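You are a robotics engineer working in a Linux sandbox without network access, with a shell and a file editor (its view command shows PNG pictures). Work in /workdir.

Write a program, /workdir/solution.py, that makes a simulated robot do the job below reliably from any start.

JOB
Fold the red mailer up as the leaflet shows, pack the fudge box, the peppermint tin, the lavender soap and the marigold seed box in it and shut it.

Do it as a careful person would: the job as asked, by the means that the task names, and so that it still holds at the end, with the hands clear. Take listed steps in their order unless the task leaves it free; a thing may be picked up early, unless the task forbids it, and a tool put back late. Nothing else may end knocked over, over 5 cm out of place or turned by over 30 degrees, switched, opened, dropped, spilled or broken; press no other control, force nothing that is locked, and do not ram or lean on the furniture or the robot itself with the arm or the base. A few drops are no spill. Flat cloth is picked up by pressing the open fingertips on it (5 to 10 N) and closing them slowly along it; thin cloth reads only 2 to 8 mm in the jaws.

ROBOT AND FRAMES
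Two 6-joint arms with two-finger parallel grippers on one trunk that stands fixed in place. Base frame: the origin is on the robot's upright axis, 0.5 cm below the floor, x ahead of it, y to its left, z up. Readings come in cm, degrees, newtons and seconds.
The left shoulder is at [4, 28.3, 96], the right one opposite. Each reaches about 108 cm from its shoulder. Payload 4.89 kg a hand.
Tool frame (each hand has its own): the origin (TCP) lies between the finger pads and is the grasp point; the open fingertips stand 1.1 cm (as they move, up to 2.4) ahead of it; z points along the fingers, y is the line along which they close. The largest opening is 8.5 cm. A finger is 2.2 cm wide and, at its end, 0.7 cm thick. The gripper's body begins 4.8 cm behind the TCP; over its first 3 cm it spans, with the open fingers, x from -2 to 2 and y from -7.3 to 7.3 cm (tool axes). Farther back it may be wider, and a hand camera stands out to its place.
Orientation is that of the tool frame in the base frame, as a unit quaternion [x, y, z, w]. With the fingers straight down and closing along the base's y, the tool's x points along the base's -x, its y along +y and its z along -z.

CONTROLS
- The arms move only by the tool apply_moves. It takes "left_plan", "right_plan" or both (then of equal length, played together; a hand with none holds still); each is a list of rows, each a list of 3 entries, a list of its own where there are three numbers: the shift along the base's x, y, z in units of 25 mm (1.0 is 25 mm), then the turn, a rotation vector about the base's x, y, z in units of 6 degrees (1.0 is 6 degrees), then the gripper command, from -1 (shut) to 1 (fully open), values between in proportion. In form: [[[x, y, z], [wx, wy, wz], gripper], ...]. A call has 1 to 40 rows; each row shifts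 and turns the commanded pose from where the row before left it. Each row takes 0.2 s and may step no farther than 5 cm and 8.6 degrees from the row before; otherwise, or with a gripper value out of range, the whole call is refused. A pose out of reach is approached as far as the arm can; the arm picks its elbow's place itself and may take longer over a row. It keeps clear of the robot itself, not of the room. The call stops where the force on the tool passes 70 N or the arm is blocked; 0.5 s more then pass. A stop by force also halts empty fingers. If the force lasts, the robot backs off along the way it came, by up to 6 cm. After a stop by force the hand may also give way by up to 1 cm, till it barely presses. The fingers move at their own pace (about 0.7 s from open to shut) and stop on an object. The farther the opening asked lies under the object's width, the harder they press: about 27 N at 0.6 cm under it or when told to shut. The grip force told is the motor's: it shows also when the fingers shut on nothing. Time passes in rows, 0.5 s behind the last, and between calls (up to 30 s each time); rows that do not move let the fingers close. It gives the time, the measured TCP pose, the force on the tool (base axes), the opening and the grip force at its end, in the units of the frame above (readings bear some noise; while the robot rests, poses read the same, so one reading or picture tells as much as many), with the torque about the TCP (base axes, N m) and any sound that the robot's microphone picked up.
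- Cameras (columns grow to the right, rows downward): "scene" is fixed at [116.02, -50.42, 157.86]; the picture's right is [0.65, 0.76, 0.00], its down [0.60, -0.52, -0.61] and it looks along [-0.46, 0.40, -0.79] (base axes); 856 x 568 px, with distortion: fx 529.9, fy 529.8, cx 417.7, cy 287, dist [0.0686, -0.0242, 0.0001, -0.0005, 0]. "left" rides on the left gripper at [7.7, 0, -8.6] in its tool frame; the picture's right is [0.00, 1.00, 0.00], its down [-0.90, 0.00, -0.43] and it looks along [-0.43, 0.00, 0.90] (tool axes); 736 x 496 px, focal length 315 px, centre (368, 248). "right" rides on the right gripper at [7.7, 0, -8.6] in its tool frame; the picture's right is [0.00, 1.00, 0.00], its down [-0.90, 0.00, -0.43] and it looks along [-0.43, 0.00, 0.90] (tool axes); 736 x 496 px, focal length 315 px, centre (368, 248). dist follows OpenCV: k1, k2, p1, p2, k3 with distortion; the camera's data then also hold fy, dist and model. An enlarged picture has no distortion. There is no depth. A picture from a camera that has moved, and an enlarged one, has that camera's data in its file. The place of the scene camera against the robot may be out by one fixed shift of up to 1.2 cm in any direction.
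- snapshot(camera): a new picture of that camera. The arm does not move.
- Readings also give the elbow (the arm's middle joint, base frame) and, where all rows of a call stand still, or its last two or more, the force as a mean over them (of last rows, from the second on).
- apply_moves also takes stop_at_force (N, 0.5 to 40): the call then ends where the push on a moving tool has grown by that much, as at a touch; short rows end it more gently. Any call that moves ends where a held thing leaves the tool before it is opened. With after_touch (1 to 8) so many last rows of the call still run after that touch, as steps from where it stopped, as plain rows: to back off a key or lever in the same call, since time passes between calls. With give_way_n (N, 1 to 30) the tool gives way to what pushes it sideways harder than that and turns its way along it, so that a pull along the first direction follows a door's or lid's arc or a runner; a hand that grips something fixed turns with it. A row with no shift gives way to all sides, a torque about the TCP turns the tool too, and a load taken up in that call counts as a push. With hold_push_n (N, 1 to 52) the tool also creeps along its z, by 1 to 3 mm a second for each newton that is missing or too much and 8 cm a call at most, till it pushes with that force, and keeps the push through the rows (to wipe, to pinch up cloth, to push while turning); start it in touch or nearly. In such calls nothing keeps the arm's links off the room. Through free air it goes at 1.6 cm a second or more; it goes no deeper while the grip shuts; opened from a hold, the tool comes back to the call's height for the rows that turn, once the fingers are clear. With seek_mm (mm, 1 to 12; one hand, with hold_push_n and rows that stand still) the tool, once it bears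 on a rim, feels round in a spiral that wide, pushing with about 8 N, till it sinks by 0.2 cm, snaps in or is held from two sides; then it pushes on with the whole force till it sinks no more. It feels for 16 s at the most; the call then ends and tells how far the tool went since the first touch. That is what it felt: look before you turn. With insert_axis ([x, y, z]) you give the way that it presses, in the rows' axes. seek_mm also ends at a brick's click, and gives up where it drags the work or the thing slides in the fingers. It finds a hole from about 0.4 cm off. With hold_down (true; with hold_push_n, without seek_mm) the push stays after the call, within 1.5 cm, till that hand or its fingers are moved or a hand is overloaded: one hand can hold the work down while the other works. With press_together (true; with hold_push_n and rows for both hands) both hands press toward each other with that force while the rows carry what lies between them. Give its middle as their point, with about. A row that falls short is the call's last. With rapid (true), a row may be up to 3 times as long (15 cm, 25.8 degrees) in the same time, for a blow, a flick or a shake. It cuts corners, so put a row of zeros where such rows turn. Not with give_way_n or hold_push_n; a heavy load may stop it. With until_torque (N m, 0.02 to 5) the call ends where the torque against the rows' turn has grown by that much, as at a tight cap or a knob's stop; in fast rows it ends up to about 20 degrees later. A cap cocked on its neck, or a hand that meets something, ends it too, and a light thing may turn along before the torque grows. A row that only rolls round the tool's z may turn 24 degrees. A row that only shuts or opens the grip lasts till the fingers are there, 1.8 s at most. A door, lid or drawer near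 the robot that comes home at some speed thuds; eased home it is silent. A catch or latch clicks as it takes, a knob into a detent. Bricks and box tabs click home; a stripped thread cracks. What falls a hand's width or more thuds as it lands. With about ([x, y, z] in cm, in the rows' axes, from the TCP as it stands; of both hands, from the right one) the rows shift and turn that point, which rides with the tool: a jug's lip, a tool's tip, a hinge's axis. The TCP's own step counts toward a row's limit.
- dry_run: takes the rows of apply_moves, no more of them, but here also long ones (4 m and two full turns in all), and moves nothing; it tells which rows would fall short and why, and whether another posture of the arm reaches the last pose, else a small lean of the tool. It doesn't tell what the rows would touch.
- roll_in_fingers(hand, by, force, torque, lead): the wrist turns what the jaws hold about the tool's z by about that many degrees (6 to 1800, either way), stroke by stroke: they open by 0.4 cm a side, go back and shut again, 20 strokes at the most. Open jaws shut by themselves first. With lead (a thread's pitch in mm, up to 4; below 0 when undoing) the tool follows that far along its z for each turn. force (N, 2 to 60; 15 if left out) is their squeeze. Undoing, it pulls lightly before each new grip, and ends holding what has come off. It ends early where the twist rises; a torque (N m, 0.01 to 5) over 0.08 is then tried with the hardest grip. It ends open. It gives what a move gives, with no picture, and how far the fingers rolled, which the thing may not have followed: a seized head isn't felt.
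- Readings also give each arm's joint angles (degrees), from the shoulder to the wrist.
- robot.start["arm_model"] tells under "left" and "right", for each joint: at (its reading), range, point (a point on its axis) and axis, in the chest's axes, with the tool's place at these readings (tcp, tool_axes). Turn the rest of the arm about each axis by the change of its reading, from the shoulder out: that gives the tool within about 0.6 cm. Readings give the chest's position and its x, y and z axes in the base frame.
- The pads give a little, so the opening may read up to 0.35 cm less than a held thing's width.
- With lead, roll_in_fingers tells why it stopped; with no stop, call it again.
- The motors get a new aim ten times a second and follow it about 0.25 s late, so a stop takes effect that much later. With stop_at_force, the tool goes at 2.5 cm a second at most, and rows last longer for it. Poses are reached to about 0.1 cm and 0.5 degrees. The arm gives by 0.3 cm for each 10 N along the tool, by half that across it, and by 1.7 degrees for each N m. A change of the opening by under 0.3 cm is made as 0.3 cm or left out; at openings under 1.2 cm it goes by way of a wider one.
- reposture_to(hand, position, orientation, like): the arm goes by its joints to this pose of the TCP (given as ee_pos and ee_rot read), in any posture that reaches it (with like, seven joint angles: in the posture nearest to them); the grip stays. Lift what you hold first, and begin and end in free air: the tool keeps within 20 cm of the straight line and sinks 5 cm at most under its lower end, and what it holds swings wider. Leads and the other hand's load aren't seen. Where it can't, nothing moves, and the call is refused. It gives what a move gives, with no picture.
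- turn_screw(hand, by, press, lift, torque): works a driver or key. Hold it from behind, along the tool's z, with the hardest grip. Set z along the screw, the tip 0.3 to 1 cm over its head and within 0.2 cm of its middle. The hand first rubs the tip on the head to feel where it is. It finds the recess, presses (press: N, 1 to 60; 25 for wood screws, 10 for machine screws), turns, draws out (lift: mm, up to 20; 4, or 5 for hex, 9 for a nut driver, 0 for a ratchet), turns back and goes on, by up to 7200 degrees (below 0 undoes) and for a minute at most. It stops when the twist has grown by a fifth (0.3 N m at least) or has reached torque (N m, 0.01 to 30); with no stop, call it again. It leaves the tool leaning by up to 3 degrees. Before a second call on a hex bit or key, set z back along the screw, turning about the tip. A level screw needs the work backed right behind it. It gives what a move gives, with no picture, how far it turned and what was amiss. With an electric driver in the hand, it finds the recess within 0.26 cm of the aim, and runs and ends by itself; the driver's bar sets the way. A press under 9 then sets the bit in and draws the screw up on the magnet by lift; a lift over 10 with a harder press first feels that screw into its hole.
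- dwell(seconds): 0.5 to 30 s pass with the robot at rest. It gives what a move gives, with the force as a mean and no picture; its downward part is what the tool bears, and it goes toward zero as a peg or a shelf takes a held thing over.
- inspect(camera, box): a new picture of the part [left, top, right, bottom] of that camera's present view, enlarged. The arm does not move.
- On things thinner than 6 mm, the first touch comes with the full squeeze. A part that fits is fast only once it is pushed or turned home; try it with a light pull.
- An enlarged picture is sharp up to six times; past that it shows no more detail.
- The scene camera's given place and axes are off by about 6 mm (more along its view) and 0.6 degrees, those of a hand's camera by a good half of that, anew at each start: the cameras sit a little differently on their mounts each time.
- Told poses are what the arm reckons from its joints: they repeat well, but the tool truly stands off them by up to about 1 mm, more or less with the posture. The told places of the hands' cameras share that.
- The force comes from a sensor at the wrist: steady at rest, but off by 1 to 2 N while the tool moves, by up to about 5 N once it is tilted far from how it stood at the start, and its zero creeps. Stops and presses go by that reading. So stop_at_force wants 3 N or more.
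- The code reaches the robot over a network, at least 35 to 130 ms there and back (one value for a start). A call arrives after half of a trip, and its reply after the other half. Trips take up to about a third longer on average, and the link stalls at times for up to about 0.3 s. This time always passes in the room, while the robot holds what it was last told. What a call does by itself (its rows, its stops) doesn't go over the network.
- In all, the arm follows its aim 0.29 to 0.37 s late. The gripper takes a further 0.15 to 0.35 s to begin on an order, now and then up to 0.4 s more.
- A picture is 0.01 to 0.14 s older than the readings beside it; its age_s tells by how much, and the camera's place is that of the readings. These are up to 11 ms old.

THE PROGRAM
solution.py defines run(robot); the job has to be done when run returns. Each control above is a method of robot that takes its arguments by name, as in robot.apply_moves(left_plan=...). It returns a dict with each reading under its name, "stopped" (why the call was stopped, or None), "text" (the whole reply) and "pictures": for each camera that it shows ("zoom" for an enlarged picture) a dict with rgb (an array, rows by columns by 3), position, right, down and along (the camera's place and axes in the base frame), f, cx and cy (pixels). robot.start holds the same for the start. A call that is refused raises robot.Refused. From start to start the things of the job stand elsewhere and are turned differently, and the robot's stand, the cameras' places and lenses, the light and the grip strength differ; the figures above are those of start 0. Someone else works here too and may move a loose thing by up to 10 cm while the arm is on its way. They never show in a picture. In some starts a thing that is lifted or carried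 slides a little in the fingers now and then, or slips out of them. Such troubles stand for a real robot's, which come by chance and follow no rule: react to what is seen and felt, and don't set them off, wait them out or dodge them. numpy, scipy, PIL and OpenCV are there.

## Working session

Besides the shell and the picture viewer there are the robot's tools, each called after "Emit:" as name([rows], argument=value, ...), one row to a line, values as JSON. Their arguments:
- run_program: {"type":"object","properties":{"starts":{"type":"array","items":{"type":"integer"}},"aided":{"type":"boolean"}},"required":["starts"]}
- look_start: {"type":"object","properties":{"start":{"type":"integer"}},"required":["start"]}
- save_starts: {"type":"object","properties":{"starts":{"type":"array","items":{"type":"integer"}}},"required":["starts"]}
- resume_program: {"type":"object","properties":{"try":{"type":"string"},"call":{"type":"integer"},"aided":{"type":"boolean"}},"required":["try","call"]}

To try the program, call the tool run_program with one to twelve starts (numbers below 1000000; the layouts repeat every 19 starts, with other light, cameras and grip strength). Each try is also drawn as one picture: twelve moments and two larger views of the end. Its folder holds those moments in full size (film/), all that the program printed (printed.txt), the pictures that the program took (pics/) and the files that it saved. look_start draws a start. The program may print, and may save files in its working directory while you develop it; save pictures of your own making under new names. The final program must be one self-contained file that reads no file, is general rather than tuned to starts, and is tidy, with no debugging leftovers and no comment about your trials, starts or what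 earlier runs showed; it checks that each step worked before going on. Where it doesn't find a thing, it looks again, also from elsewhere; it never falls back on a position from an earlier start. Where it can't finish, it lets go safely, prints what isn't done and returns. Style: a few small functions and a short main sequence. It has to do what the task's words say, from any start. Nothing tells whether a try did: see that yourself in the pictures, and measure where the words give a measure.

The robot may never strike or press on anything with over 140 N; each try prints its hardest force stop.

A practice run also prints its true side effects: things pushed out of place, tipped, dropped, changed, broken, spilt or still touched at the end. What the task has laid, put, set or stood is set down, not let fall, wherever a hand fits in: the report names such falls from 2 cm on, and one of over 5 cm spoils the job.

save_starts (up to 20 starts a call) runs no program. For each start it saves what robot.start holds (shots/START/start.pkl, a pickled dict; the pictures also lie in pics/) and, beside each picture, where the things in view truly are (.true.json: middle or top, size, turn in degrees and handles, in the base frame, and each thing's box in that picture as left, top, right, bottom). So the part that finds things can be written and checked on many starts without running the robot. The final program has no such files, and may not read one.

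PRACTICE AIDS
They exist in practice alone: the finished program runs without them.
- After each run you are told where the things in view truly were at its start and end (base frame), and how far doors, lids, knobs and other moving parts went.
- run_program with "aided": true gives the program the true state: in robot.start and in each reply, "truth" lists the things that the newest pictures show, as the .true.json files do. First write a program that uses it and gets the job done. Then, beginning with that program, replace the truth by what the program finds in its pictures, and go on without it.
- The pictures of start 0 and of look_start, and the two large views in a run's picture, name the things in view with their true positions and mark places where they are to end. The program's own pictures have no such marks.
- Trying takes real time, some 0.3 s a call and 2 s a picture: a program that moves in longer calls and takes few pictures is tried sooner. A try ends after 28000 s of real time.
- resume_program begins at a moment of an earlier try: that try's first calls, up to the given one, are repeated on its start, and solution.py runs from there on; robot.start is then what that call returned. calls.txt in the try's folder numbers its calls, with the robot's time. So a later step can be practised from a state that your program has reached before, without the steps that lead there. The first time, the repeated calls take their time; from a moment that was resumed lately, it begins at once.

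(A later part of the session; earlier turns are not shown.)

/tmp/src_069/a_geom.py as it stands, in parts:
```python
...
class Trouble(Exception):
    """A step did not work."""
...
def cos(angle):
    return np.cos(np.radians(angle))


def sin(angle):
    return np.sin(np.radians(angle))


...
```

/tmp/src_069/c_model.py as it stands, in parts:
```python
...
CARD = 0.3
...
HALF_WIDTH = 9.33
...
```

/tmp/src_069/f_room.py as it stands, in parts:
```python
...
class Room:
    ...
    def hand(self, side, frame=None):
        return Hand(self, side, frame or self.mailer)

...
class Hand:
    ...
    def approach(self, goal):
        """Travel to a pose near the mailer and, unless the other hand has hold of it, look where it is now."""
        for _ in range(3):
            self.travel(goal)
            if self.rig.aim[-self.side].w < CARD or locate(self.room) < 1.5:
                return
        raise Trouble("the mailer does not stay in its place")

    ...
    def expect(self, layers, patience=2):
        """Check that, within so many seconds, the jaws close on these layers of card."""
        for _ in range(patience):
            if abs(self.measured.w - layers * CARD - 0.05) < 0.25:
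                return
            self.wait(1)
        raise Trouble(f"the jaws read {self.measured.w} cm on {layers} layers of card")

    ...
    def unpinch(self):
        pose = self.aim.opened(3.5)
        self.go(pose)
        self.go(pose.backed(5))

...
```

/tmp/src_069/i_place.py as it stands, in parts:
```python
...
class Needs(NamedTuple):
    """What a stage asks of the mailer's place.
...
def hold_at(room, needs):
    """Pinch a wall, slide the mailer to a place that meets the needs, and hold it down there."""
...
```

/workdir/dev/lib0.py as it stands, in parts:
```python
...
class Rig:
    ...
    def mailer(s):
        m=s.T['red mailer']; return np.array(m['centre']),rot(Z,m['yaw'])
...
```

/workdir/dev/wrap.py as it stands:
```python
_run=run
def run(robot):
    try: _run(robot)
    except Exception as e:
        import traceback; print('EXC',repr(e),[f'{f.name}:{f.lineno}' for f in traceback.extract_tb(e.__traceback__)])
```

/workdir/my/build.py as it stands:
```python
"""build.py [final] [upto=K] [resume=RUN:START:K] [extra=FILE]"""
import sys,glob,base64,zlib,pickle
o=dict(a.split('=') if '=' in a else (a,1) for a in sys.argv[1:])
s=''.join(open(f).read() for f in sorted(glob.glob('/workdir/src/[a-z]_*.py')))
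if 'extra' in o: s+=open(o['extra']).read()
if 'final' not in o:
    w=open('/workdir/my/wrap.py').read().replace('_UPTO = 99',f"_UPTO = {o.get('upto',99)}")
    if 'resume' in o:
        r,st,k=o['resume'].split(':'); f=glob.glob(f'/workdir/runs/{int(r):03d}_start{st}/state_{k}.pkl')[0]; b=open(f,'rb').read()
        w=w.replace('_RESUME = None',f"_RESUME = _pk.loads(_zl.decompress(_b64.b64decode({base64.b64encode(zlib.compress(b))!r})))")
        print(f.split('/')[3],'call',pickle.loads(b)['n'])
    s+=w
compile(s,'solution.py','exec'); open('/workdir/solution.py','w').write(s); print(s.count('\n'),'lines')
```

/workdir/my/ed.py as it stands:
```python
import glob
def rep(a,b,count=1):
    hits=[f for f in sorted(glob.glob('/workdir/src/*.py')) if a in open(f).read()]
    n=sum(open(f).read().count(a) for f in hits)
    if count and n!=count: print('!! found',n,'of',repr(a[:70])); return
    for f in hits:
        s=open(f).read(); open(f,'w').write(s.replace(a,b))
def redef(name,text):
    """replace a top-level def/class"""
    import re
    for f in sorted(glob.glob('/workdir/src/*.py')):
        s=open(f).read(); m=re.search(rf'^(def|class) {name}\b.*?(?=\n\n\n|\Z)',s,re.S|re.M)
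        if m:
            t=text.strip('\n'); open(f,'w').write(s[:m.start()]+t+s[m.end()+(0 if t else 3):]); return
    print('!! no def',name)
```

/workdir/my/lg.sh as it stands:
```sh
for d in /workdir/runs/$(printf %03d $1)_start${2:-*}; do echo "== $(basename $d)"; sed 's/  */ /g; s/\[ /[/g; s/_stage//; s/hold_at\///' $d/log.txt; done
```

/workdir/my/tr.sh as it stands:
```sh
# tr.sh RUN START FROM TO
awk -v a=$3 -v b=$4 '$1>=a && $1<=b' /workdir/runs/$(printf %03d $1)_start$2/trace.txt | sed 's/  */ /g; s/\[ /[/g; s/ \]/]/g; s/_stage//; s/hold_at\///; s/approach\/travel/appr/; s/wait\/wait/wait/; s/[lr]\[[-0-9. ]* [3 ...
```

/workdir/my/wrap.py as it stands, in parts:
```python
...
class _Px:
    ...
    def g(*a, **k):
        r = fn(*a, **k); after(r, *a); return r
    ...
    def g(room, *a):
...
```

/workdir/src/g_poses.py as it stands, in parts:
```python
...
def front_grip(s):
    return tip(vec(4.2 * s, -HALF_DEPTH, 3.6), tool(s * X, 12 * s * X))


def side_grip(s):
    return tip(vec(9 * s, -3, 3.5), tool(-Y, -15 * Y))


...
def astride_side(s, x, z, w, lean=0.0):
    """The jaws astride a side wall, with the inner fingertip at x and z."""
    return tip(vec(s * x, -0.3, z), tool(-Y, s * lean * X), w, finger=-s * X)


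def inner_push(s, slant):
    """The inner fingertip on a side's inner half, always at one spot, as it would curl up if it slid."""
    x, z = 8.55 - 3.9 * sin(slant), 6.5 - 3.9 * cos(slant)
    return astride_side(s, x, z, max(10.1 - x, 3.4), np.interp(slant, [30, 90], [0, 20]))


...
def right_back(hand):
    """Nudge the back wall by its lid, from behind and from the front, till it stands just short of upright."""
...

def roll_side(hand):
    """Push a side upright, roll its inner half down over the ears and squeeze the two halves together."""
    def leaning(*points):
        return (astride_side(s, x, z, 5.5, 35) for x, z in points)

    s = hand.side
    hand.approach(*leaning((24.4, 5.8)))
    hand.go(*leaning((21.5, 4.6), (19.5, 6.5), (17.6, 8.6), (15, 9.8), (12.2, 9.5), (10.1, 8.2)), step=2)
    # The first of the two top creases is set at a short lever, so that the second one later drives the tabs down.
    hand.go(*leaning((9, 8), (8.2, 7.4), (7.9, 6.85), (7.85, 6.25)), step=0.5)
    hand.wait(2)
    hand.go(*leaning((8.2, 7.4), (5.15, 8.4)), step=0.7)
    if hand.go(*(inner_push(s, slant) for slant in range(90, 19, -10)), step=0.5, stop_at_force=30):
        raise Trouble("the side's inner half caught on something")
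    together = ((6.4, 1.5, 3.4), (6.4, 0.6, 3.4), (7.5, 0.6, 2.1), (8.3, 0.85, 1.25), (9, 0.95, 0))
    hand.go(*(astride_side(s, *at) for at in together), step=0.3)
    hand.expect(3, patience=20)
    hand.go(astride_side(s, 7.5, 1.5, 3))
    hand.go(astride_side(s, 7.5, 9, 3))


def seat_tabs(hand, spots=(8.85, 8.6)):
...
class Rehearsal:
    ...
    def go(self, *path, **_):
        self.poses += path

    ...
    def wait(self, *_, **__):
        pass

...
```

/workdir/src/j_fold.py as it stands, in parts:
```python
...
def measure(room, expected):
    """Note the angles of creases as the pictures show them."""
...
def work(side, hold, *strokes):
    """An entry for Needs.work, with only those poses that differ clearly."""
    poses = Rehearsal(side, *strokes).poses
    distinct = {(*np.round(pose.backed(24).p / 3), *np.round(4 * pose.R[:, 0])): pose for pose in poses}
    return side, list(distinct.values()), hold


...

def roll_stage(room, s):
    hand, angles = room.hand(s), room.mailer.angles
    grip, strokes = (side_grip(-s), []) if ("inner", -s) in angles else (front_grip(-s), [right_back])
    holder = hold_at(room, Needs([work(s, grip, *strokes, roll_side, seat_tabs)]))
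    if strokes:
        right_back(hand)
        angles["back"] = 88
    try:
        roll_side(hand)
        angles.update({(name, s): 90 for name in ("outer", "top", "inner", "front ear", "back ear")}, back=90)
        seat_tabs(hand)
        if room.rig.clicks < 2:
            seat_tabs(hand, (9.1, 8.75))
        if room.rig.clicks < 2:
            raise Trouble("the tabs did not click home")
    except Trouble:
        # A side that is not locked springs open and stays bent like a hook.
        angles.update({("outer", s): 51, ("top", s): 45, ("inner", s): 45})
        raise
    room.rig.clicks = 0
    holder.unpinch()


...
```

Emit:
resume_program(try="069_start109", call=359, aided=true)

```text
start 109: the program ran to its end; ended at 760 s after 74 calls; force stops 0; side effects: none; picture: runs/071_start109/film.png
truly, at the start (base frame, cm): red mailer middle [58.1, -49.9, 75.0], turned -31.0 degrees; fudge box middle [46.5, -18.3, 75.9], turned 9.0 degrees; red mailer inside top [58.3, -49.6, 75.1], turned -31.0 degrees; peppermint tin middle [57.1, -20.5, 75.7], turned 172.0 degrees; lavender soap middle [93.9, -58.4, 75.9], turned -160.0 degrees; marigold seed box middle [77.4, -76.0, 75.7], turned -101.0 degrees; red mailer front wall middle [53.7, -57.5, 75.0], turned to 0.0 degrees (shut 90.0, open 0.0); red mailer right front ear middle [63.6, -63.2, 75.0], turned to -0.0 degrees (shut 90.0, open 0.0); red mailer left front ear middle [43.8, -51.5, 75.0], turned to -0.0 degrees (shut 90.0, open 0.0); red mailer right outer wall middle [68.9, -56.3, 75.0], turned to -0.0 degrees (shut 90.0, open 0.0); red mailer left outer wall middle [47.4, -43.6, 75.0], turned to -0.0 degrees (shut 90.0, open 0.0); red mailer back wall middle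 [62.6, -42.3, 75.0], turned to -0.0 degrees (shut 90.0, open 0.0); red mailer right wall top middle [71.9, -58.1, 75.0], turned to 0.0 degrees (shut 90.0, open 0.0); red mailer left wall top middle [44.4, -41.8, 75.0], turned to 0.0 degrees (shut 90.0, open 0.0); red mailer right back ear middle [72.4, -48.3, 75.0], turned to 0.0 degrees (shut 90.0, open 0.0); red mailer right inner wall middle [74.8, -59.8, 75.0], turned to 0.0 degrees (shut 90.0, open 0.0)
truly, at the end (base frame, cm): red mailer middle [54.1, -10.0, 75.0], turned -67.0 degrees; fudge box middle [90.3, -46.9, 75.9], turned -3.0 degrees; red mailer inside top [54.5, -9.8, 75.1], turned -67.0 degrees; peppermint tin middle [88.4, -69.0, 75.7], turned 162.0 degrees; lavender soap middle [93.9, -58.4, 75.9], turned -160.0 degrees; marigold seed box middle [77.4, -76.0, 75.7], turned -101.0 degrees; red mailer right lid wing middle [63.4, -17.5, 86.8], turned to 0.4 degrees (shut 90.0, open 0.0); red mailer tuck flap middle [59.1, -7.9, 95.0], turned to 0.8 degrees (shut 90.0, open 0.0); red mailer right wall top middle [57.6, -18.3, 81.3], turned to 93.1 degrees (shut 90.0, open 0.0); red mailer right outer wall middle [57.8, -18.6, 78.2], turned to 89.6 degrees (shut 90.0, open 0.0); red mailer right inner wall middle [57.5, -17.9, 78.1], turned to 86.3 degrees (shut 90.0, open 0.0)
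truly, parts that move: red mailer front wall turns from 90 (shut) to 0 (open) degrees: 0 at the start, 0 to 156.3 on the way, 89.1 at the end; red mailer right front ear turns from 90 (shut) to 0 (open) degrees: -0 at the start, -62.7 to 162.3 on the way, 89.5 at the end; red mailer left front ear turns from 90 (shut) to 0 (open) degrees: -0 at the start, -62.7 to 158.1 on the way, 89.5 at the end; red mailer right outer wall turns from 90 (shut) to 0 (open) degrees: -0 at the start, -0.4 to 90.4 on the way, 89.6 at the end; red mailer left outer wall turns from 90 (shut) to 0 (open) degrees: -0 at the start, -0 to 90.4 on the way, 89.6 at the end; red mailer back wall turns from 90 (shut) to 0 (open) degrees: -0 at the start, -0 to 153.8 on the way, 88.9 at the end; red mailer right wall top turns from 90 (shut) to 0 (open) degrees: 0 at the start, -0.6 to 95 on the way, 93.1 at the end; red mailer left wall top turns from 90 (shut) to 0 (open) degrees: 0 at the start, -0.1 to 98.3 on the way, 94.9 at the end
```

```bash
cd /workdir && cat > my/rt.sh <<'E'
grep -E 'roll_side' /workdir/runs/$(printf %03d $1)_start$2/trace.txt | grep -vE 'approach' | sed 's/  */ /g; s/\[ /[/g' | awk '{ $2=""; print }' | sed -E 's/[lr]\[[-0-9.]* -[35]\.[4-8][-0-9. ]*\] F\[[-0-9 ]*\] w0\.[239][0-9]* g[0-9]* //'
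E
sh my/rt.sh 71 109; sh my/lg.sh 71 109 | grep -E 'heard|TROU|STOP|END'
```

```text
381  r[13.5 -0.3 8.3] F[1 -1 0] w5.52 e[-1 0 0] 0 rbe=89 riw=2 row=87
382  r[11.3 -0.3 6.7] F[1 -4 12] w5.61 g5 e[-2 1 0] 1 riw=23 row=90 rwt=67
383  r[11.2 -0.3 6.5] F[0 -2 6] w5.55 g3 e[-1 0 0] 1 riw=18 rwt=80
384  r[8.6 -0.4 8.5] F[2 -1 -1] w5.52 e[-1 1 0] 0 riw=12 rwt=56
385  r[8.8 -0.4 5.2] F[0 0 2] w3.47 g1 e[0 0 0] 0 riw=70 rwt=88
386  r[9. -0.3 3.2] F[2 0 -4] w0.93 g72 e[0 1 2] 0 tilt1 rfe=90 riw=109 rwt=71
387  r[9. -0.3 3.9] F[1 0 -1] w2.94 e[0 0 0] 0 riw=106 rwt=73
388  r[9. -0.3 11.3] F[1 0 0] w2.94 e[0 0 0] 0
413  l[-14.1 -0.1 8.6] F[-24 2 9] w5.8 e[9 1 0] -1 liw=13 low=58 lwt=11
414  l[-11.2 -0.2 6.4] F[0 -1 4] w5.55 g2 e[1 1 0] 0 liw=43 llw=2 low=60 lwt=54
415  l[-11.2 -0.2 6.4] F[0 -1 4] w5.55 g1 e[1 1 0] 0 liw=40 lwt=56
416  l[-8.6 -0.2 8.5] F[0 -1 0] w5.42 e[0 0 0] 0 lbe=90 liw=28 low=90 lwt=42
417  l[-8.9 -0.3 5.1] F[2 -1 1] w3.56 g1 e[0 0 0] 0 lfe=89 liw=57 lwt=98
418  l[-9. -0.3 3.2] F[-1 0 -2] w0.93 g64 e[0 0 1] 0 tilt1 liw=102 lwt=79
419  l[-9. -0.3 3.8] F[0 0 -1] w2.94 e[0 0 0] 0
420  l[-9. -0.3 11.3] F[0 0 -1] w2.94 e[0 0 0] 0 liw=100
 391 roll/seat_tabs heard: click, click
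 423 roll/seat_tabs heard: click, click
END 433 t=760 bw=89 fw=89 lbe=90 lfe=90 liw=85 llw=2 low=90 lwt=95 l=3 rbe=90 rfe=90 riw=86 row=90 rwt=93
```

```bash
cd /workdir && cat > /tmp/e.py <<'E'
import sys; sys.path.insert(0,'/workdir/my')
from ed import *
redef('roll_side','''def roll_side(hand):
    """Push a side upright, roll its inner half down over the ears and squeeze the two halves together."""
    s = hand.side
    hand.approach(behind_side(s, 22, 15))
    hand.go(behind_side(s, 20, 11.7), *(behind_side(s, angle, 11) for angle in (35, 50, 65, 80, 90)), step=2)
    # The first of the two top creases is set at a short lever, so that the second one later drives the tabs down.
    over = ((8.2, 10.6), (9, 8), (8.2, 7.4), (7.9, 6.85), (7.9, 6.2))
    hand.go(*(astride_side(s, x, z, 7.5, 35) for x, z in over), step=0.5, turn=4)
    hand.wait(4)
    hand.go(astride_side(s, 8.2, 7.4, 7.5, 35), astride_side(s, 5.15, 8.4, 5.5, 35), step=0.7)
    if hand.go(*(inner_push(s, slant) for slant in range(90, 19, -10)), step=0.5, stop_at_force=30):
        raise Trouble("the side's inner half caught on something")
    together = ((6.4, 1.5, 3.4), (6.4, 0.6, 3.4), (7.5, 0.6, 2.1), (8.3, 0.85, 1.25), (9, 0.95, 0))
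    hand.go(*(astride_side(s, *at) for at in together), step=0.3)
    hand.expect(3, patience=20)
    hand.go(astride_side(s, 7.5, 1.5, 3))
    hand.go(astride_side(s, 7.5, 9, 3))
''')
rep('''def inner_push(''','''def behind_side(s, angle, radius):
    x, z = HALF_WIDTH + 1.2 + radius * cos(angle), max(CARD / 2 + radius * sin(angle), 4.1)
    return astride_side(s, x, z, 4.3, np.interp(angle, [20, 65], [35, 15]))


def inner_push(''')
E
python3 /tmp/e.py && python3 my/build.py resume=69:115:7 upto=9
```

```text
069_start115 call 329
1953 lines
```

Emit:
resume_program(try="069_start115", call=329, aided=true)

```text
start 115: the program ran to its end; ended at 879 s after 139 calls; force stops 0; side effects: none; picture: runs/072_start115/film.png
truly, at the start (base frame, cm): red mailer middle [72.5, -5.5, 73.9], turned -10.0 degrees; fudge box middle [33.3, 6.1, 74.8], turned 86.0 degrees; red mailer inside top [72.6, -5.1, 74.0], turned -10.0 degrees; peppermint tin middle [44.1, -11.5, 74.7], turned 99.0 degrees; lavender soap middle [96.2, 7.0, 74.8], turned 144.0 degrees; marigold seed box middle [103.5, -3.5, 74.7], turned 76.0 degrees; mailer leaflet middle [74.1, 36.5, 87.0], turned -6.0 degrees; red mailer left front ear middle [59.6, -12.0, 73.9], turned to -0.0 degrees (shut 90.0, open 0.0); red mailer left lid wing middle [65.2, 13.6, 73.9], turned to 0.0 degrees (shut 90.0, open 0.0); red mailer tuck flap middle [77.0, 19.8, 73.9], turned to -0.0 degrees (shut 90.0, open 0.0); red mailer front wall middle [70.9, -14.1, 73.9], turned to 0.0 degrees (shut 90.0, open 0.0); red mailer left outer wall middle [60.2, -3.3, 73.9], turned to -0.0 degrees (shut 90.0, open 0.0); red mailer lid middle [75.6, 11.7, 73.9], turned to -0.0 degrees (shut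 90.0, open 0.0); red mailer left wall top middle [56.7, -2.6, 73.9], turned to 0.0 degrees (shut 90.0, open 0.0); red mailer left inner wall middle [53.4, -2.0, 73.9], turned to 0.0 degrees (shut 90.0, open 0.0); red mailer left back ear middle [62.7, 5.1, 73.9], turned to 0.0 degrees (shut 90.0, open 0.0)
truly, at the end (base frame, cm): red mailer middle [58.9, -2.8, 73.9], turned -63.0 degrees; fudge box middle [31.9, -8.8, 74.8], turned 117.0 degrees; red mailer inside top [59.3, -2.7, 74.1], turned -63.0 degrees; peppermint tin middle [44.1, -11.5, 74.7], turned 99.0 degrees; lavender soap middle [96.2, 7.0, 74.8], turned 144.0 degrees; marigold seed box middle [103.5, -3.5, 74.7], turned 76.0 degrees; mailer leaflet middle [74.1, 36.5, 87.0], turned -6.0 degrees
truly, parts that move: red mailer left front ear turns from 90 (shut) to 0 (open) degrees: -0 at the start, -63 to 158.7 on the way, 89.5 at the end; red mailer left lid wing turns from 90 (shut) to 0 (open) degrees: 0 at the start, 0 to 0.1 on the way, 0.1 at the end; red mailer tuck flap turns from 90 (shut) to 0 (open) degrees: -0 at the start, -0 to 2.1 on the way, 0.9 at the end; red mailer front wall turns from 90 (shut) to 0 (open) degrees: 0 at the start, 0 to 156.4 on the way, 90 at the end; red mailer left outer wall turns from 90 (shut) to 0 (open) degrees: -0 at the start, -0 to 90.2 on the way, 89.6 at the end; red mailer lid turns from 90 (shut) to 0 (open) degrees: -0 at the start, -12.8 to 12.3 on the way, -1.5 at the end; red mailer left wall top turns from 90 (shut) to 0 (open) degrees: 0 at the start, 0 to 98.3 on the way, 94.8 at the end; red mailer left inner wall turns from 90 (shut) to 0 (open) degrees: 0 at the start, 0 to 109.1 on the way, 85.2 at the end
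```

```bash
cd /workdir && sh my/rt.sh 72 115; sh my/lg.sh 72 115 | grep -E 'heard|TROU|STOP|END|place';  python3 my/build.py resume=69:114:7 upto=9
```

```text
351  r[13.2 -0.3 12.8] F[2 -2 1] w4.28 e[0 0 0] 0 rbe=89 riw=3 row=86 rwt=4
352  r[11.9 -0.3 5.6] F[1 -1 10] w7.68 g5 e[-1 -1 0] 0 riw=10 row=89 rwt=80
353  r[12. -0.4 5.4] F[2 -3 7] w7.64 g3 e[-1 -1 0] 0 rwt=88
354  r[8.6 -0.4 8.5] F[2 -3 1] w5.48 e[0 0 0] 0 riw=3 rwt=62
355  r[9. -0.4 5.3] F[-1 0 3] w3.56 g1 e[1 0 0] 0 riw=67 rwt=90
356  r[8.9 -0.4 3.3] F[-8 0 -1] w2.08 g44 e[4 -1 1] 0 tilt1 rfe=90 riw=91 rwt=79
357  r[8.9 -0.4 3.3] F[-6 0 0] w1.92 g38 e[4 -1 1] 0 tilt1 riw=94 rwt=76
358  r[8.9 -0.4 3.3] F[-5 0 0] w1.84 g34 e[4 -1 1] 0 tilt1 riw=96
359  r[9. -0.4 3.3] F[-5 0 0] w1.8 g31 e[3 0 1] 0 tilt1 rwt=74
360  r[9. -0.4 3.3] F[-4 0 0] w1.72 g28 e[3 0 1] 0 tilt1 riw=99
361  r[9.1 -0.4 3.3] F[-2 0 -4] w1.16 g40 e[1 -1 1] 0 tilt1 riw=108 rwt=69
362  r[9.1 -0.4 3.9] F[0 -1 0] w3.04 e[0 0 1] 0 tilt1
363  r[9.1 -0.4 11.4] F[0 -1 0] w3.04 e[-1 -1 0] 0
405  r[13.2 -0.4 12.7] F[1 -2 1] w4.32 e[5 1 0] 0
406  r[11.8 -0.4 5.3] F[1 -3 1] w7.52 e[5 1 0] 0
407  r[11.9 -0.4 5.3] F[2 -3 1] w7.52 e[5 1 0] 0 riw=107
408  r[8.7 -0.4 8.4] F[4 -3 0] w5.56 g2 e[5 1 1] 0
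409  r[8.9 -0.4 5.2] F[-2 -2 0] w3.28 g1 e[5 1 0] 0 riw=89 rwt=64
410  r[9.3 -0.4 3.2] F[10 0 -2] w1.04 g48 e[3 0 0] 1 riw=110 rwt=69
411  r[9. -0.4 3.8] F[0 -1 0] w3.0 e[4 0 1] 0 tilt1 riw=108 rwt=71
412  r[9.1 -0.4 11.4] F[0 -1 0] w3.0 e[5 1 1] 0 tilt1
439  l[-13.2 -0.3 12.7] F[-1 0 1] w4.28 e[0 -1 1] -1 lbe=89 liw=3 low=86 lwt=4
440  l[-11.9 -0.2 5.4] F[-1 0 5] w7.6 g3 e[0 -1 0] 0 liw=8 lwt=89
441  l[-11.9 -0.2 5.4] F[-1 1 4] w7.6 g2 e[0 -1 0] 0 lwt=92
442  l[-8.6 -0.3 8.5] F[-1 -1 1] w5.48 e[-1 -1 0] 0 liw=3 low=89 lwt=65
443  l[-8.9 -0.3 5.2] F[2 -1 2] w3.6 g1 e[-1 -2 0] 0 liw=57 lwt=98
444  l[-8.8 -0.3 3.4] F[8 -1 2] w2.24 g41 e[-4 -1 2] 0 tilt1 liw=85 lwt=82
445  l[-8.8 -0.3 3.4] F[8 0 2] w2.16 g37 e[-4 -1 2] 0 tilt1 liw=88 lwt=80
446  l[-8.9 -0.3 3.5] F[5 -1 2] w1.96 g38 e[-3 -2 2] 0 tilt1 liw=93 lwt=77
447  l[-8.9 -0.3 3.4] F[5 0 2] w1.88 g34 e[-3 -2 2] 0 tilt1
448  l[-8.9 -0.3 3.4] F[4 0 1] w1.84 g32 e[-3 -1 2] 0 tilt1 liw=96 lwt=75
449  l[-9. -0.3 3.4] F[3 -1 2] w1.76 g48 e[-3 -1 2] 0 tilt1
450  l[-9. -0.3 3.4] F[2 0 2] w1.64 g48 e[-3 -1 2] 0 tilt1 liw=100 lwt=73
451  l[-9. -0.3 3.4] F[2 0 2] w1.56 g48 e[-3 -1 2] 0 tilt1 liw=102
452  l[-9. -0.3 3.4] F[1 -1 2] w1.44 g44 e[-2 -1 2] 0 tilt1 liw=104 lwt=71
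453  l[-9. -0.3 3.4] F[2 -1 1] w1.08 g43 e[-1 -1 2] 0 tilt1 liw=109
454  l[-9.1 -0.3 3.8] F[0 0 0] w3.04 e[-1 -1 0] 0 liw=107
455  l[-9.1 -0.3 11.4] F[0 0 0] w3.04 e[-1 -1 0] 0 lwt=74
 place 2 [59. -2.8] -63
 TROUBLE 377 the tabs did not click home ['roll']
 place 0 [59. -2.8] -63
 415 roll/seat_tabs heard: click, click
 STOP 416 roll/seat_tabs stopped in row 3 (right hand): the held thing left the tool;
 STOP 419 roll/seat_tabs stopped in row 3 (right hand): the held thing left the tool;
 place 0 [59. -2.8] -63
 458 roll/seat_tabs heard: click, click
END 468 t=879 bw=89 fw=90 lbe=90 lfe=90 liw=85 low=90 lwt=95 rbe=90 rfe=90 riw=87 row=90 rwt=92
069_start114 call 280
1953 lines
```

```bash
cd /workdir && sh my/tr.sh 72 115 364 378 | sed -E 's/l\[[-0-9. ]*\] F\[[-0-9 ]*\] w0\.2[0-9]* g[0-9]* //' | cut -c1-150; sh my/tr.sh 72 115 414 421 | sed -E 's/l\[[-0-9. ]*\] F\[[-0-9 ]*\] w0\.2[0-9]* g[0-9]* //' | cut -c1-150; sh my/lg.sh 72 115 | grep loc
```

```text
364 seat_tabs/appr r[11.3 -0.1 10.2] F[2 -3 1] w1.44 e[-1 -1 0] 0 
365 appr/wait r[11.3 -0.1 10.2] F[2 -3 1] w1.44 e[0 0 0] 0 
366 roll/seat_tabs r[11.3 -0. 7.4] F[0 -14 36] w1.76 g15 e[-1 -1 0] 0 
367 roll/seat_tabs r[11.2 0. 8.5] F[2 -3 1] w1.44 e[0 0 0] 0 
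368 roll/seat_tabs r[11. 0. 7.3] F[-1 -11 34] w1.76 g14 e[0 0 0] 0 
369 roll/seat_tabs r[11. 0. 8.5] F[2 -3 1] w1.44 e[0 0 0] 0 
370 roll/seat_tabs r[11. 0. 11.6] F[2 -3 1] w1.44 e[0 0 0] 0 
371 seat_tabs/appr r[11.5 0. 10.] F[2 -3 2] w1.44 e[0 0 0] 0 
372 appr/wait r[11.5 0. 10.] F[2 -3 2] w1.44 e[0 0 0] 0 
373 roll/seat_tabs r[11.5 -0. 7.3] F[2 -12 32] w1.72 g13 e[-1 -1 0] 0 
374 roll/seat_tabs r[11.4 0. 8.6] F[1 -3 1] w1.44 e[0 0 0] 0 
375 roll/seat_tabs r[11.1 -0.1 7.4] F[-1 -11 34] w1.76 g14 e[0 0 0] 0 
376 roll/seat_tabs r[11.1 -0.1 8.6] F[2 -3 1] w1.44 e[0 0 0] 0 
377 roll/seat_tabs r[11.1 -0. 11.6] F[2 -3 1] w1.44 e[0 0 0] 0 
378 let_go r[11.1 -0.1 11.6] F[1 -3 1] w3.44 e[0 0 0] 0 
414 appr/wait r[11.3 -0. 10.1] F[1 -3 1] w1.4 e[5 1 0] 0 
415 roll/seat_tabs r[11.4 -0. 7.4] F[3 -9 36] w1.84 g11 e[5 1 0] 0 riw=86 rwt=94
416 roll/seat_tabs r[11.2 -0.1 8.6] F[2 -4 4] w1.4 e[4 0 0] 0 
417 roll/seat_tabs r[11.2 0. 8.6] F[2 -4 3] w1.4 e[4 0 0] 0 
418 roll/seat_tabs l[-4.8 -5.7 5.9] F[-5 0 4] w0.32 g43 r[11.3 0.1 7.5] F[7 -10 35] w1.76 g8 e[3 1 0] 0 
419 roll/seat_tabs r[11.1 0. 8.6] F[2 -4 4] w1.4 e[3 1 0] 0 
420 roll/seat_tabs l[-4.8 -5.6 5.9] F[-3 0 6] w0.32 g43 r[11. 0. 8.6] F[4 -4 5] w1.4 e[3 1 0] 0 
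421 roll/seat_tabs r[10.9 -0.1 11.6] F[2 -3 1] w1.36 e[3 1 0] 0 
#7 locking the right side call 331 t=592
 loc 336 p3 pinch 0.2 n233 e[0 -1 0] -0 bw=78 fw=90 lbe=84 lfe=91 low=44 rfe=91
#7 locking the right side call 385 t=703
 loc 390 p6 pinch 0.8 n212 e[6 -2 0] -1 bw=84 low=42 rbe=90 rfe=90 riw=108 row=90 rwt=70
#8 locking the left side call 427 t=795
 loc 432 p9 pinch 0.5 n208 e[0 -2 0] 0 bw=89 low=35 riw=86 rwt=93
```

```bash
cd /workdir && cat src/d_vision.py; grep -n "def locate" -A32 src/i_place.py
```

```text
# ---------------------------------------------------------------- pictures

class View:
    """A white-balanced picture with its camera; `error` is that camera's mounting error."""

    def __init__(self, camera, picture, error, hands):
        self.camera, self.picture, self.error = camera, picture, error
        rgb = cv2.GaussianBlur(np.asarray(picture["rgb"], np.float32), (0, 0), 0.7)
        pale = rgb[rgb.min(2) >= 0.72 * rgb.max(2)]
        white = np.median(pale[pale[:, 1] >= np.percentile(pale[:, 1], 60)], 0) + 1
        self.rgb = rgb = (rgb / white).astype(np.float32)
        red, green, blue = rgb.transpose(2, 0, 1)
        hue, _, self.value = cv2.split(cv2.cvtColor(rgb, cv2.COLOR_RGB2HSV))
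        self.hue = (hue + 50) % 360 - 50
        self.saturation = np.ptp(rgb, axis=2) / (self.value + 0.05)
        self.redness = red - green - abs(green - blue)
        self.red_share = self.redness / (red + 0.05)
        position, axes = self.place()
        rows, columns = np.mgrid[2:len(red):4, 2:len(red.T):4]
        rays = np.dstack([columns - picture["cx"], rows - picture["cy"], 0 * rows + picture["f"]]) @ axes
        robot = np.any([hides(side, pose, position, rays) for side, pose in hands.items()], 0)
        self.robot = cv2.resize(np.uint8(robot), red.shape[::-1]) > 0
        self.pale = (self.saturation < 0.14) & (self.value > 0.4) & ~self.robot

    def place(self, error=None):
        """The camera's position and its axes as rows."""
        error = self.error if error is None else error
        axes = np.array([self.picture[key] for key in ("right", "down", "along")])
        return self.picture["position"] + error[:3] @ axes, rot(error[3:]) @ axes

    def project(self, points, error=None):
        """Column and row of base-frame points."""
        picture, (position, axes) = self.picture, self.place(error)
        local = (points - position) @ axes.T
        x, y = (local[..., k] / np.maximum(local[..., 2], 0.5) for k in (0, 1))
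        k1, k2, p1, p2, k3 = picture.get("dist", np.zeros(5))
        r = np.minimum(x * x + y * y, 1.2)
        bulge = 1 + k1 * r + k2 * r ** 2 + k3 * r ** 3
        x, y = (x * bulge + 2 * p1 * x * y + p2 * (r + 2 * x * x), y * bulge + 2 * p2 * x * y + p1 * (r + 2 * y * y))
        fx, fy = picture["f"], picture.get("fy", picture["f"])
        return np.stack([picture["cx"] + fx * x, picture["cy"] + fy * y], -1) - 0.5

    def on_plane(self, pixels, z):
        """The points at the height z that these pixels show."""
        (position, axes), aimed = self.place(), pixels - np.array([self.picture["cx"], self.picture["cy"]])
        for _ in range(4):
            rays = np.c_[aimed, np.full(len(aimed), self.picture["f"])] @ axes
            aimed = aimed + pixels - self.project(position + rays)
        return position + rays * (z - position[2]) / np.minimum(rays[:, 2:], -1)

    def scale(self, points):
        """Pixels per cm at these points."""
        position, axes = self.place()
        return self.picture["f"] / np.maximum((points - position) @ axes[2], 0.5)

    def sample(self, image, points):
        return read_pixels(image, self.project(points))

    def silhouette(self, shapes):
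        """The pixels covered by convex shapes."""
        mask = np.zeros(self.value.shape, np.uint8)
        for shape in shapes:
            cv2.fillConvexPoly(mask, cv2.convexHull(np.int32(self.project(shape) * 8)), 1, shift=3)
        return mask > 0


def read_pixels(image, pixels):
    return ndimage.map_coordinates(np.float32(image), [pixels[..., 1], pixels[..., 0]], order=1)


MAP_X, MAP_Y = np.arange(10, 140), np.arange(-115, 116)


def map_points(z):
    """The points of a one-centimetre map of the room in front of the robot, at one height."""
    return grid(MAP_X, MAP_Y, [z]).reshape(len(MAP_X), len(MAP_Y), 3)


def find_pattern(views, reds, others, z):
    """Match and frame of the best place on the plane z for a pattern of red and other points."""
    pad, layers, best = 35, {}, (-np.inf, None)
    for level in set(reds[:, 2]) | set(others[:, 2]):
        votes = [view.sample(np.where((view.saturation > 0.25) & (abs(view.hue) < 24), 1, -1) * (view.value > 0.15),
                             map_points(z + level)) for view in views]
        layers[level] = np.pad(np.clip(sum(votes), -1.5, 1.5), pad)
    for yaw in range(-180, 180, 4):
        match = 0
        for points, sign in ((reds, 1), (others, -1)):
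            cells = np.round(points @ rot(Z, yaw).T).astype(int) + pad
            match += sum(layers[level][i:i + len(MAP_X), j:j + len(MAP_Y)]
                         for (i, j, _), level in zip(cells, points[:, 2])) * (sign / len(points))
        if match.max() > best[0]:
            i, j = np.unravel_index(match.argmax(), match.shape)
            best = match.max(), Frame(vec(MAP_X[i], MAP_Y[j], z), yaw)
    return best


def find_blank(views, heights):
    """The flat mailer's rough place, or None."""
    points = grid(np.arange(-27, 28, 3), np.arange(-17, 34, 3), [CARD])
    gap = cKDTree(FLAT_BLANK).query(points)[0]
    finds = [find_pattern(views, points[gap < 0.9], points[(gap > 1.5) & (gap < 5)], z) for z in heights]
    match, frame = max(finds, key=lambda find: find[0])
    return Mailer(frame.origin, frame.yaw) if match > 1 else None


def follow_mailer(views, mailer):
    """The rough place of the partly folded mailer, looked for round about where it was."""
    origins = mailer.origin + grid(np.arange(-12, 13), np.arange(-12, 13), [0])
    body, finds = mailer.inward(mailer.cloud()[::6]), []
    votes = [(view, (view.red_share > 0.25) - 1.0 * view.pale) for view in views]
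    for yaw in mailer.yaw + np.arange(-30, 31, 6):
        match = sum(view.sample(image, origins[:, None] + body @ rot(Z, yaw).T).mean(1) for view, image in votes)
        finds.append((match.max(), Frame(origins[match.argmax()], yaw)))
    return max(finds, key=lambda find: find[0])[1]


def on_leaflet(across, up):
    """Points of the leaflet's leaning board, from the middle of its foot."""
    return grid(across, up) @ np.array([X, vec(0, sin(27), cos(27))])


def find_leaflet(views, z):
    """The frame of the leaflet's foot, found by its three rows of red drawings, or None."""
    columns, rows = np.array([-13.3, 0, 13.3]), np.array([4.6, 13.2, 21.6])
    drawings = on_leaflet(np.r_[columns - 1.5, columns + 1.5], np.r_[rows - 1, rows + 1])
    paper = np.vstack([on_leaflet([-20, -6.7, 6.7, 20], [*rows, 9.2, 18.2, 26]),
                       on_leaflet(columns, [0.3, 9.2, 18.2, 29])])
    match, frame = find_pattern(views, drawings, paper, z)
    return frame if match > 1.1 else None


def find_edges(view, mailer, names, leeway):
    """Outline points of the named panels, the picture's outward normals there and the red edges seen."""
    panels, eye = mailer.panels(), view.place()[0]
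    faces = {name: outline + normal * CARD / 2 * np.sign((eye - outline[0]) @ normal)
             for name, (outline, normal) in panels.items()}
    covered = view.silhouette(faces.values())
    points, normals = [], []
    for name in names:
        spots, directions = along_outline(faces[name], 0.6)
        pixels = view.project(spots)
        outward = (view.project(spots + 0.05 * directions) - pixels)[:, ::-1] * [1, -1]
        outward *= np.sign(((pixels - view.project(faces[name].mean(0))) * outward).sum(1))[:, None]
        points.append(spots)
        normals.append(outward / (norm(outward)[:, None] + 1e-9))
    points, normals = np.vstack(points), np.vstack(normals)
    pixels, span = view.project(points), np.clip(leeway * view.scale(points), 3, 40)[:, None]
    steps = np.arange(-44, 44.1, 0.5)
    lines = pixels[:, None] + steps[:, None] * normals[:, None]
    free = ~((read_pixels(covered, lines) > 0.5) & (steps > 2) & (steps < span + 4)).any(1)
    fall = -ndimage.gaussian_filter1d(read_pixels(view.redness, lines), 1.5, order=1)
    peak, each = np.where(abs(steps) <= span, fall, -1).argmax(1), np.arange(len(points))
    before, at, after = (fall[each, peak + k] for k in (-1, 0, 1))
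    between = np.clip(0.25 * (after - before) / np.maximum(2 * at - before - after, 1e-6), -0.5, 0.5)
    seen = pixels + (steps[peak] + between)[:, None] * normals
    inside, outside = seen - 2.5 * normals, seen + 3 * normals
    keep = (free & (read_pixels(view.red_share, inside) > 0.2) & (read_pixels(view.value, outside + 3 * normals) > 0.3)
            & (read_pixels(view.redness, outside) < 0.4 * read_pixels(view.redness, inside)))
    return points[keep], normals[keep], seen[keep]


def fit_mailer(views, mailer, names, leeways=(2.5, 1.5, 0.8, 0.4), height_doubt=1e-3, calibrate=False):
    """Move the mailer, and if asked the cameras, to where its edges are seen; gives how many agree."""
    errors = {view.camera: view.error for view in views if calibrate}
    doubts = np.array([[0.8] * 3 + [0.5] * 3 if camera == "scene" else [0.3] * 6 for camera in errors]).ravel()

    def misfit(values):
        moved = Frame(mailer.origin + values[:3], mailer.yaw + values[3])
        tried = dict(zip(errors, values[4:].reshape(-1, 6)))
        gaps = [((view.project(moved.outward(mailer.inward(points)), tried.get(view.camera)) - seen) * normals).sum(1)
                / (1 + 0.08 * view.scale(points)) for view, (points, normals, seen) in zip(views, edges)]
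        return np.concatenate([*gaps, values[:4] / [leeway / 3, leeway / 3, height_doubt, 10], values[4:] / doubts])

    for leeway in leeways:
        edges = [find_edges(view, mailer, names, leeway) for view in views]
        count = sum(len(points) for points, _, _ in edges)
        values, weights = np.concatenate([np.zeros(4), *errors.values()]), np.ones(count + 4 + len(doubts))
        for _ in range(4):
            values = least_squares(lambda v: misfit(v) * weights, values, method="lm", max_nfev=100).x
            gaps = misfit(values)[:count]
            weights[:count] = (1 + gaps ** 2) ** -0.5
        mailer.origin, mailer.yaw = mailer.origin + values[:3], mailer.yaw + values[3]
        for error, found in zip(errors.values(), values[4:].reshape(-1, 6)):
            error[:] = found
    return (abs(gaps) < 1).sum()


22:def locate(room, views=None):
23-    """Measure the mailer's place anew; gives how far it was off."""
24-    mailer, views = room.mailer, views or room.look()
25-    before, angles = mailer.panels()["floor"][0], mailer.angles
26-    steady = [name for name in PANELS if not angles.get("back") or name in ("floor", "front") or name[0] == "outer"
27-              or name[0] in ("top", "inner") and angles.get(("outer", name[1]), 0) in (0, 90)]
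28-    rough = follow_mailer(views, mailer) if any(angles.values()) else find_blank(views, mailer.origin[2:]) or mailer
29-    elsewhere = Mailer(rough.origin, rough.yaw, angles)
30-    here, there = fit_mailer(views, mailer, steady, (0.8, 0.4)), fit_mailer(views, elsewhere, steady)
31-    if there > 1.1 * here + 20:
32-        mailer.origin, mailer.yaw = elsewhere.origin, elsewhere.yaw
33-    elif here < 15:
34-        raise Trouble("the mailer is not where it was expected")
35-    return norm(mailer.panels()["floor"][0] - before).max()
36-
37-
38-def feel_table(room):
39-    """Touch the blank to learn the table's height."""
40-    side = min(SIDES, key=lambda side: norm(arm_base(side) - room.mailer.origin))
41-    hand, touch = room.hand(side), tip(CARD * Z, overview(room, side).R)
42-    hand.travel(touch.raised(8))
43-    locate(room)
44-    hand.go(touch.raised(1.5))
45-    if not hand.go(touch.raised(-1.5), step=0.2, stop_at_force=4):
46-        raise Trouble("the table was not felt")
47-    room.mailer.origin[2] += hand.measured.p[2] - touch.p[2]
48-    hand.go(touch.raised(5))
49-
50-
51-def overview(room, side, turn=0):
52-    """A pose from which a hand's camera looks down on the mailer from the side of its own arm."""
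53-    camera = heading(bearing(room.mailer.inward(arm_base(side))) + turn)
54-    poses = [tip(distance * camera + vec(0, 2, 17), tool(camera)) for distance in range(10, 35, 4)]
```

```bash
cd /workdir && sed -n 1,21p src/i_place.py; sed -n '55,240p' src/i_place.py
```

```text
# ---------------------------------------------------------------- finding and moving the mailer

def survey(room):
    """Find the mailer, the leaflet, the table and the goods."""
    views = [room.view(camera, room.rig.robot.start) for camera in CAMERAS]
    for more in look_around(room):
        views += more
        mailer = find_blank(views, range(66, 84, 4))
        if mailer and fit_mailer(views, mailer, PANELS, height_doubt=5, calibrate=True) > 200:
            room.mailer, room.leaflet = mailer, find_leaflet(views, mailer.origin[2])
        if room.leaflet:
            break
    else:
        raise Trouble("the mailer or its leaflet was not found")
    room.table = map_table(views, room.mailer, room.leaflet)
    feel_table(room)
    for name in GOODS:
        if not sight(room, views, name):
            search(room, name)


    return poses[np.argmin(room.strain(side, stacked(map(room.mailer.world, poses))) + np.arange(len(poses)))]


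def calibrate(room):
    """Measure the blank and the cameras' errors from several sides."""
    views = []
    for side in SIDES:
        rest(room, -side)
        for turn in (-50, 50):
            room.hand(side).travel(overview(room, side, turn))
            views += room.look(NAME[side])
    rest(room)
    locate(room)
    fit_mailer(views + room.look("scene"), room.mailer, PANELS, calibrate=True)


class Needs(NamedTuple):
    """What a stage asks of the mailer's place.

    `work` lists a working hand's side and poses with the other hand's holding pose, if any.
    The table has to bear the spots in `borne`; its edge must not run through those in `pried`.
    """
    work: list
    borne: tuple = ()
    pried: tuple = ()


def work_cost(room, origins, axes, side, poses, hold):
    """The strain on the arms of one piece of work, for each of several places of the mailer."""
    placed = {k: Pose(origins + p @ axes.T, axes @ R, w)
              for k, each in ((side, poses), (-side, [hold])) if each[0] for p, R, w in [stacked(each)]}
    cost = sum(room.strain(k, each).max(1) for k, each in placed.items())
    return 2 * (cost + shortfall(arm_gap(placed).min(1) - 2.5) if hold else cost)


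def drag_cost(room, origins, turn, side, grip):
    """The strain on an arm that pinches the mailer and slides it, for each of several places."""
    mailer, parts = room.mailer, np.linspace(0, 1, 2 + abs(turn) // 12)
    poses = stacked(Frame(mailer.origin, mailer.yaw + part * turn).world(grip) for part in parts)
    return 2 * room.strain(side, poses.shifted(parts[:, None] * (origins - mailer.origin))).max(1)


def best_place(room, needs):
    """Cost and frame of the place on the table that best meets these needs."""
    mailer, best = room.mailer, (1000, room.mailer)
    (side, _, grip), pinched = needs.work[0], mailer.angles.get("front", 0) > 50
    borne, pried = np.array([*needs.borne, *PANELS["floor"][3]]), np.reshape(needs.pried, (-1, 3))
    body = mailer.inward(mailer.cloud())[::5]
    footprint = cKDTree(body[:, :2])
    for turn in sorted((turn for turn in range(-180, 180, 6) if abs(wrap(mailer.yaw + turn + 60)) < 90), key=abs):
        origins = mailer.origin + grid(np.arange(-30, 19, 2), np.arange(-30, 49, 2), [0])[:, None]
        axes = rot(Z, mailer.yaw + turn)
        cost = abs(turn) / 30 + norm(origins[:, 0] - mailer.origin) / 10
        cost += (cost > 0) * (2 if pinched else 8)
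        cost += (norm(origins[:, 0, :2] - [56, 0]) / 12) ** 2 + (wrap(mailer.yaw + turn + 60) / 30) ** 2
        cost += shortfall(room.leaflet_gap(origins + body @ axes.T).min(1) - 4)
        cost += 2 * shortfall(room.table_gap(origins + borne @ axes.T) - 4).sum(1)
        cost += 2 * shortfall(abs(room.table_gap(origins + pried @ axes.T)) - 4).sum(1)
        for good in room.goods.values():
            cost += 2 * (footprint.query(((good.origin - origins[:, 0]) @ axes)[:, :2])[0] < 6)
        for work in needs.work:
            origins, cost = origins[cost < best[0]], cost[cost < best[0]]
            cost += work_cost(room, origins, axes, *work)
        if pinched:
            cost += drag_cost(room, origins, turn, -side, grip)
        if (cost < best[0]).any():
            best = cost.min(), Frame(origins[cost.argmin(), 0], mailer.yaw + turn)
    return best


def lies_at(mailer, place):
    return norm((mailer.origin - place.origin)[:2]) < 1.3 and abs(wrap(mailer.yaw - place.yaw)) < 4


def slide_cost(room, frames):
    """For each frame, how near the mailer comes to the leaflet and to falling off the table."""
    body = room.mailer.inward(room.mailer.cloud())
    return np.array([4 * shortfall(room.leaflet_gap(frame.outward(body)).min() - 2.5)
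                     + shortfall(room.table_gap(frame.outward(body.mean(0))) - 9) for frame in frames])


def slides(room, place):
    """Ways for the mailer to a place, as lists of frames: straight, or bowed to or from the leaflet."""
    mailer, pivot = room.mailer, vec(0, 5)
    start, end, turn = mailer.outward(pivot), place.outward(pivot), wrap(place.yaw - mailer.yaw)
    for bow in (0, -4, -8, 4):
        yield [Frame(start + part * (end - start) + bow * sin(180 * part) * room.leaflet.axes[:, 1]
                     - rot(Z, mailer.yaw + part * turn) @ pivot, mailer.yaw + part * turn)
               for part in np.linspace(0, 1, 19)]


def swept(room, frames, needs):
    """The points that the mailer passes over, and those where the hands then come low."""
    body = room.mailer.inward(room.mailer.cloud())
    centres = np.vstack([arm_balls(side, stacked(map(frames[-1].world, poses)))[0] for side, poses, _ in needs.work])
    return np.vstack([frame.outward(body) for frame in frames] + [centres[centres[..., 2] < room.mailer.origin[2] + 5]])


def in_corner(frame, side, corner, camera, slack=0.2):
    """Shut fingertips on the table in a nook between the blank's side flap and ear, in the base frame."""
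    point = frame.outward(corner * (vec(14.85, 6.9) + slack))
    home = (arm_base(side) - point) * [1, 1, 0]
    R = tool(frame.axes @ camera, home / norm(home) * np.clip(2.3 * (norm(home) - 84), 0, 30))
    return tip(point + abs(R[2, :2]) @ [1.1, 0.7] * Z, R)


def plan_push(room, place):
    """The frames through which the blank can be pushed towards a place, and each hand's nook and camera side."""
    plans = []
    for (rank, frames), swap, end in product(enumerate(slides(room, place)), SIDES, SIDES):
        cost, nooks, poses = slide_cost(room, frames), {}, {}
        for side in SIDES:
            options = [(side, side * swap * vec(1, end), camera) for camera in (-Y, Y)]
            paths = [stacked([in_corner(frame, *option) for frame in frames]) for option in options]
            strains = [room.strain(side, path) for path in paths]
            k = np.argmin(np.sum(strains, 1))
            nooks[side], poses[side] = options[k], paths[k]
            cost += strains[k] + shortfall(room.table_gap(paths[k].p + 2.4 * paths[k].R[..., 2]) - 2)
        cost += shortfall(arm_gap(poses) - 4)
        count = (np.maximum.accumulate(cost) < 30).sum()
        # Each diagonal pair of nooks has the longer lever for one way of turning.
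        weak = end * wrap(place.yaw - room.mailer.yaw) > 10
        total = cost[:count].max(initial=0) + cost.mean() + rank / 2 + 4 * weak - 10 * count
        plans.append((total, frames[:count], nooks))
    return min(plans, key=lambda plan: plan[0])[1:]


def push_along(room, frames, nooks):
    """Feel for the table in both nooks, and push the blank through the frames for as long as it keeps up."""
    def follow(way, slack, step):
        rig.move({side: [in_corner(frame, *nook, slack).raised(depth[side]) for frame in way]
                  for side, nook in nooks.items()}, step=step)

    rig, mailer, depth = room.rig, room.mailer, dict.fromkeys(SIDES, -0.3)
    follow([mailer], 0.9, 0.6)
    depth = {side: room.hand(side).lag[2] - 0.37 for side in SIDES}
    follow([mailer], 0.2, 0.6)
    for part in np.array_split(frames, 1 + len(frames) // 7):
        follow(part, 0.2, 2)
        mailer.origin, mailer.yaw = part[-1].origin, part[-1].yaw
        if locate(room) > 3:
            break
    depth = dict.fromkeys(SIDES, 0.2)
    follow(part[-1:], 0.7, 2)
    rig.move({side: [rig.aim[side].raised(6)] for side in SIDES})


def push_blank(room, needs):
    """Slide the flat blank between the fingertips of both hands to a place that meets the needs."""
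    for _ in range(8):
        place = best_place(room, needs)[1]
        if lies_at(room.mailer, place):
            clear_zone(room, swept(room, [room.mailer], needs))
            return
        frames, nooks = plan_push(room, place)
        if len(frames) < 2:
            raise Trouble("the blank is out of reach")
        clear_zone(room, swept(room, frames, needs))
        rest(room)
        for side, nook in nooks.items():
            room.hand(side, WORLD).travel(in_corner(room.mailer, *nook, 0.9).raised(3))
        if locate(room) < 0.8:
            push_along(room, frames, nooks)
    raise Trouble("the blank could not be pushed into place")


def hold_at(room, needs):
    """Pinch a wall, slide the mailer to a place that meets the needs, and hold it down there."""
    side, _, grip = needs.work[0]
    holder, place = room.hand(-side), best_place(room, needs)[1]

    def best_slide():
        return min(slides(room, place), key=lambda frames: (
            slide_cost(room, frames) + room.strain(-side, stacked(frame.world(grip) for frame in frames))).sum())

    clear_zone(room, swept(room, best_slide(), needs))
    rest(room, side)
    holder.pinch(grip)
    room.rig.move({-side: [frame.world(grip) for frame in best_slide()[::3]]}, step=2, turn=4)
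    room.mailer.origin, room.mailer.yaw = place.origin, place.yaw
    # A weak grip needs the table's help; a strong one would make the card judder on it.
    holder.go(grip.raised(-0.3 if holder.grip < 45 else 0))
    return holder
```

```bash
cd /workdir && grep -n "def fold_angle" -A28 src/*.py | cut -d- -f3- | cut -c1-140
```

```text
src/e_things.py:1:def fold_angle(views, mailer, name, leaflet):
    """Of the angles at which the mailer's outline fits the red in the pictures, the one closest to the expected."""
    angles = np.arange(-60 if "ear" in name[0] else 0, 115, 3)
    match = np.zeros(len(angles))
    for view in views:
        shapes = [view.silhouette(outline for outline, _ in mailer.panels({name: angle}).values()) for angle in angles]
        shown = np.any(shapes, 0) & (view.red_share > 0.2) & (view.value > 0.1)
        if shown.sum() > 100:
            red = shown & (view.red_share > 0.55 * np.median(view.red_share[shown]))
            votes = np.where(red, 1, -1 * ((view.value > 0.25) & ~view.robot))
            votes[view.silhouette([leaflet.outward(on_leaflet([-22, 22], [0, 31]))])] = 0
            pixel_area = max(view.scale(mailer.panels()[name][0].mean(0)), 1) ** -2
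            match += [votes[shape].sum() * pixel_area for shape in shapes]
    likely = angles[match >= match.max() - 3]
    return likely[abs(likely - mailer.angles[name]).argmin()]


def map_table(views, mailer, leaflet):
    """For each point of the map, how far inside the table's edge it lies."""
    points, votes = map_points(mailer.origin[2]), 0
    for view in views:
        coloured = (view.saturation > 0.2) & (view.red_share < 0.25) & ~view.robot
        votes += view.sample(view.pale - 2.0 * coloured, points) * (1 if view.camera == "scene" else 0.3)
    near = (leaflet.inward(points)[..., 1] < 12) & (norm(points - mailer.origin) < 62)
    seen = ndimage.binary_opening((votes > 0.5) & near, np.ones((3, 3)))
    parts, _ = ndimage.label(seen)
    beside = cKDTree(mailer.cloud()).query(points)[0] < 4
    touching = [part for part in np.unique(parts[beside]) if part and (parts == part).sum() > 150]
    if not touching:
```

```bash
cd /workdir && cat > /tmp/e.py <<'E'
import sys; sys.path.insert(0,'/workdir/my')
from ed import *
rep('''    hand.expect(3, patience=20)
''','''    hand.expect(3, patience=40)
    hand.wait(4)
''')
redef('roll_stage','''def roll_stage(room, s):
    hand, angles = room.hand(s), room.mailer.angles
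    rolled = {"back": 90, **{(name, s): 90 for name in ("outer", "top", "inner", "front ear", "back ear")}}
    if ("inner", s) in angles:  # After an earlier try, the side has either sprung open or still stands.
        measure(room, {("outer", s): 51})
        angles.update(rolled if angles["outer", s] > 75 else {})
    grip, strokes = (side_grip(-s), []) if ("inner", -s) in angles else (front_grip(-s), [right_back])
    holder = hold_at(room, Needs([work(s, grip, *strokes, roll_side, seat_tabs)]))
    if strokes:
        right_back(hand)
        angles["back"] = 88
    angles.update({("outer", s): 51, ("top", s): 55, ("inner", s): 40})
    roll_side(hand)
    seat_tabs(hand)
    if room.rig.clicks < 2:
        seat_tabs(hand, (9.1, 8.75))
    if room.rig.clicks < 2:
        raise Trouble("the tabs did not click home")
    room.rig.clicks = 0
    holder.unpinch()
''')
E
echo
```

```text
(no output)
```

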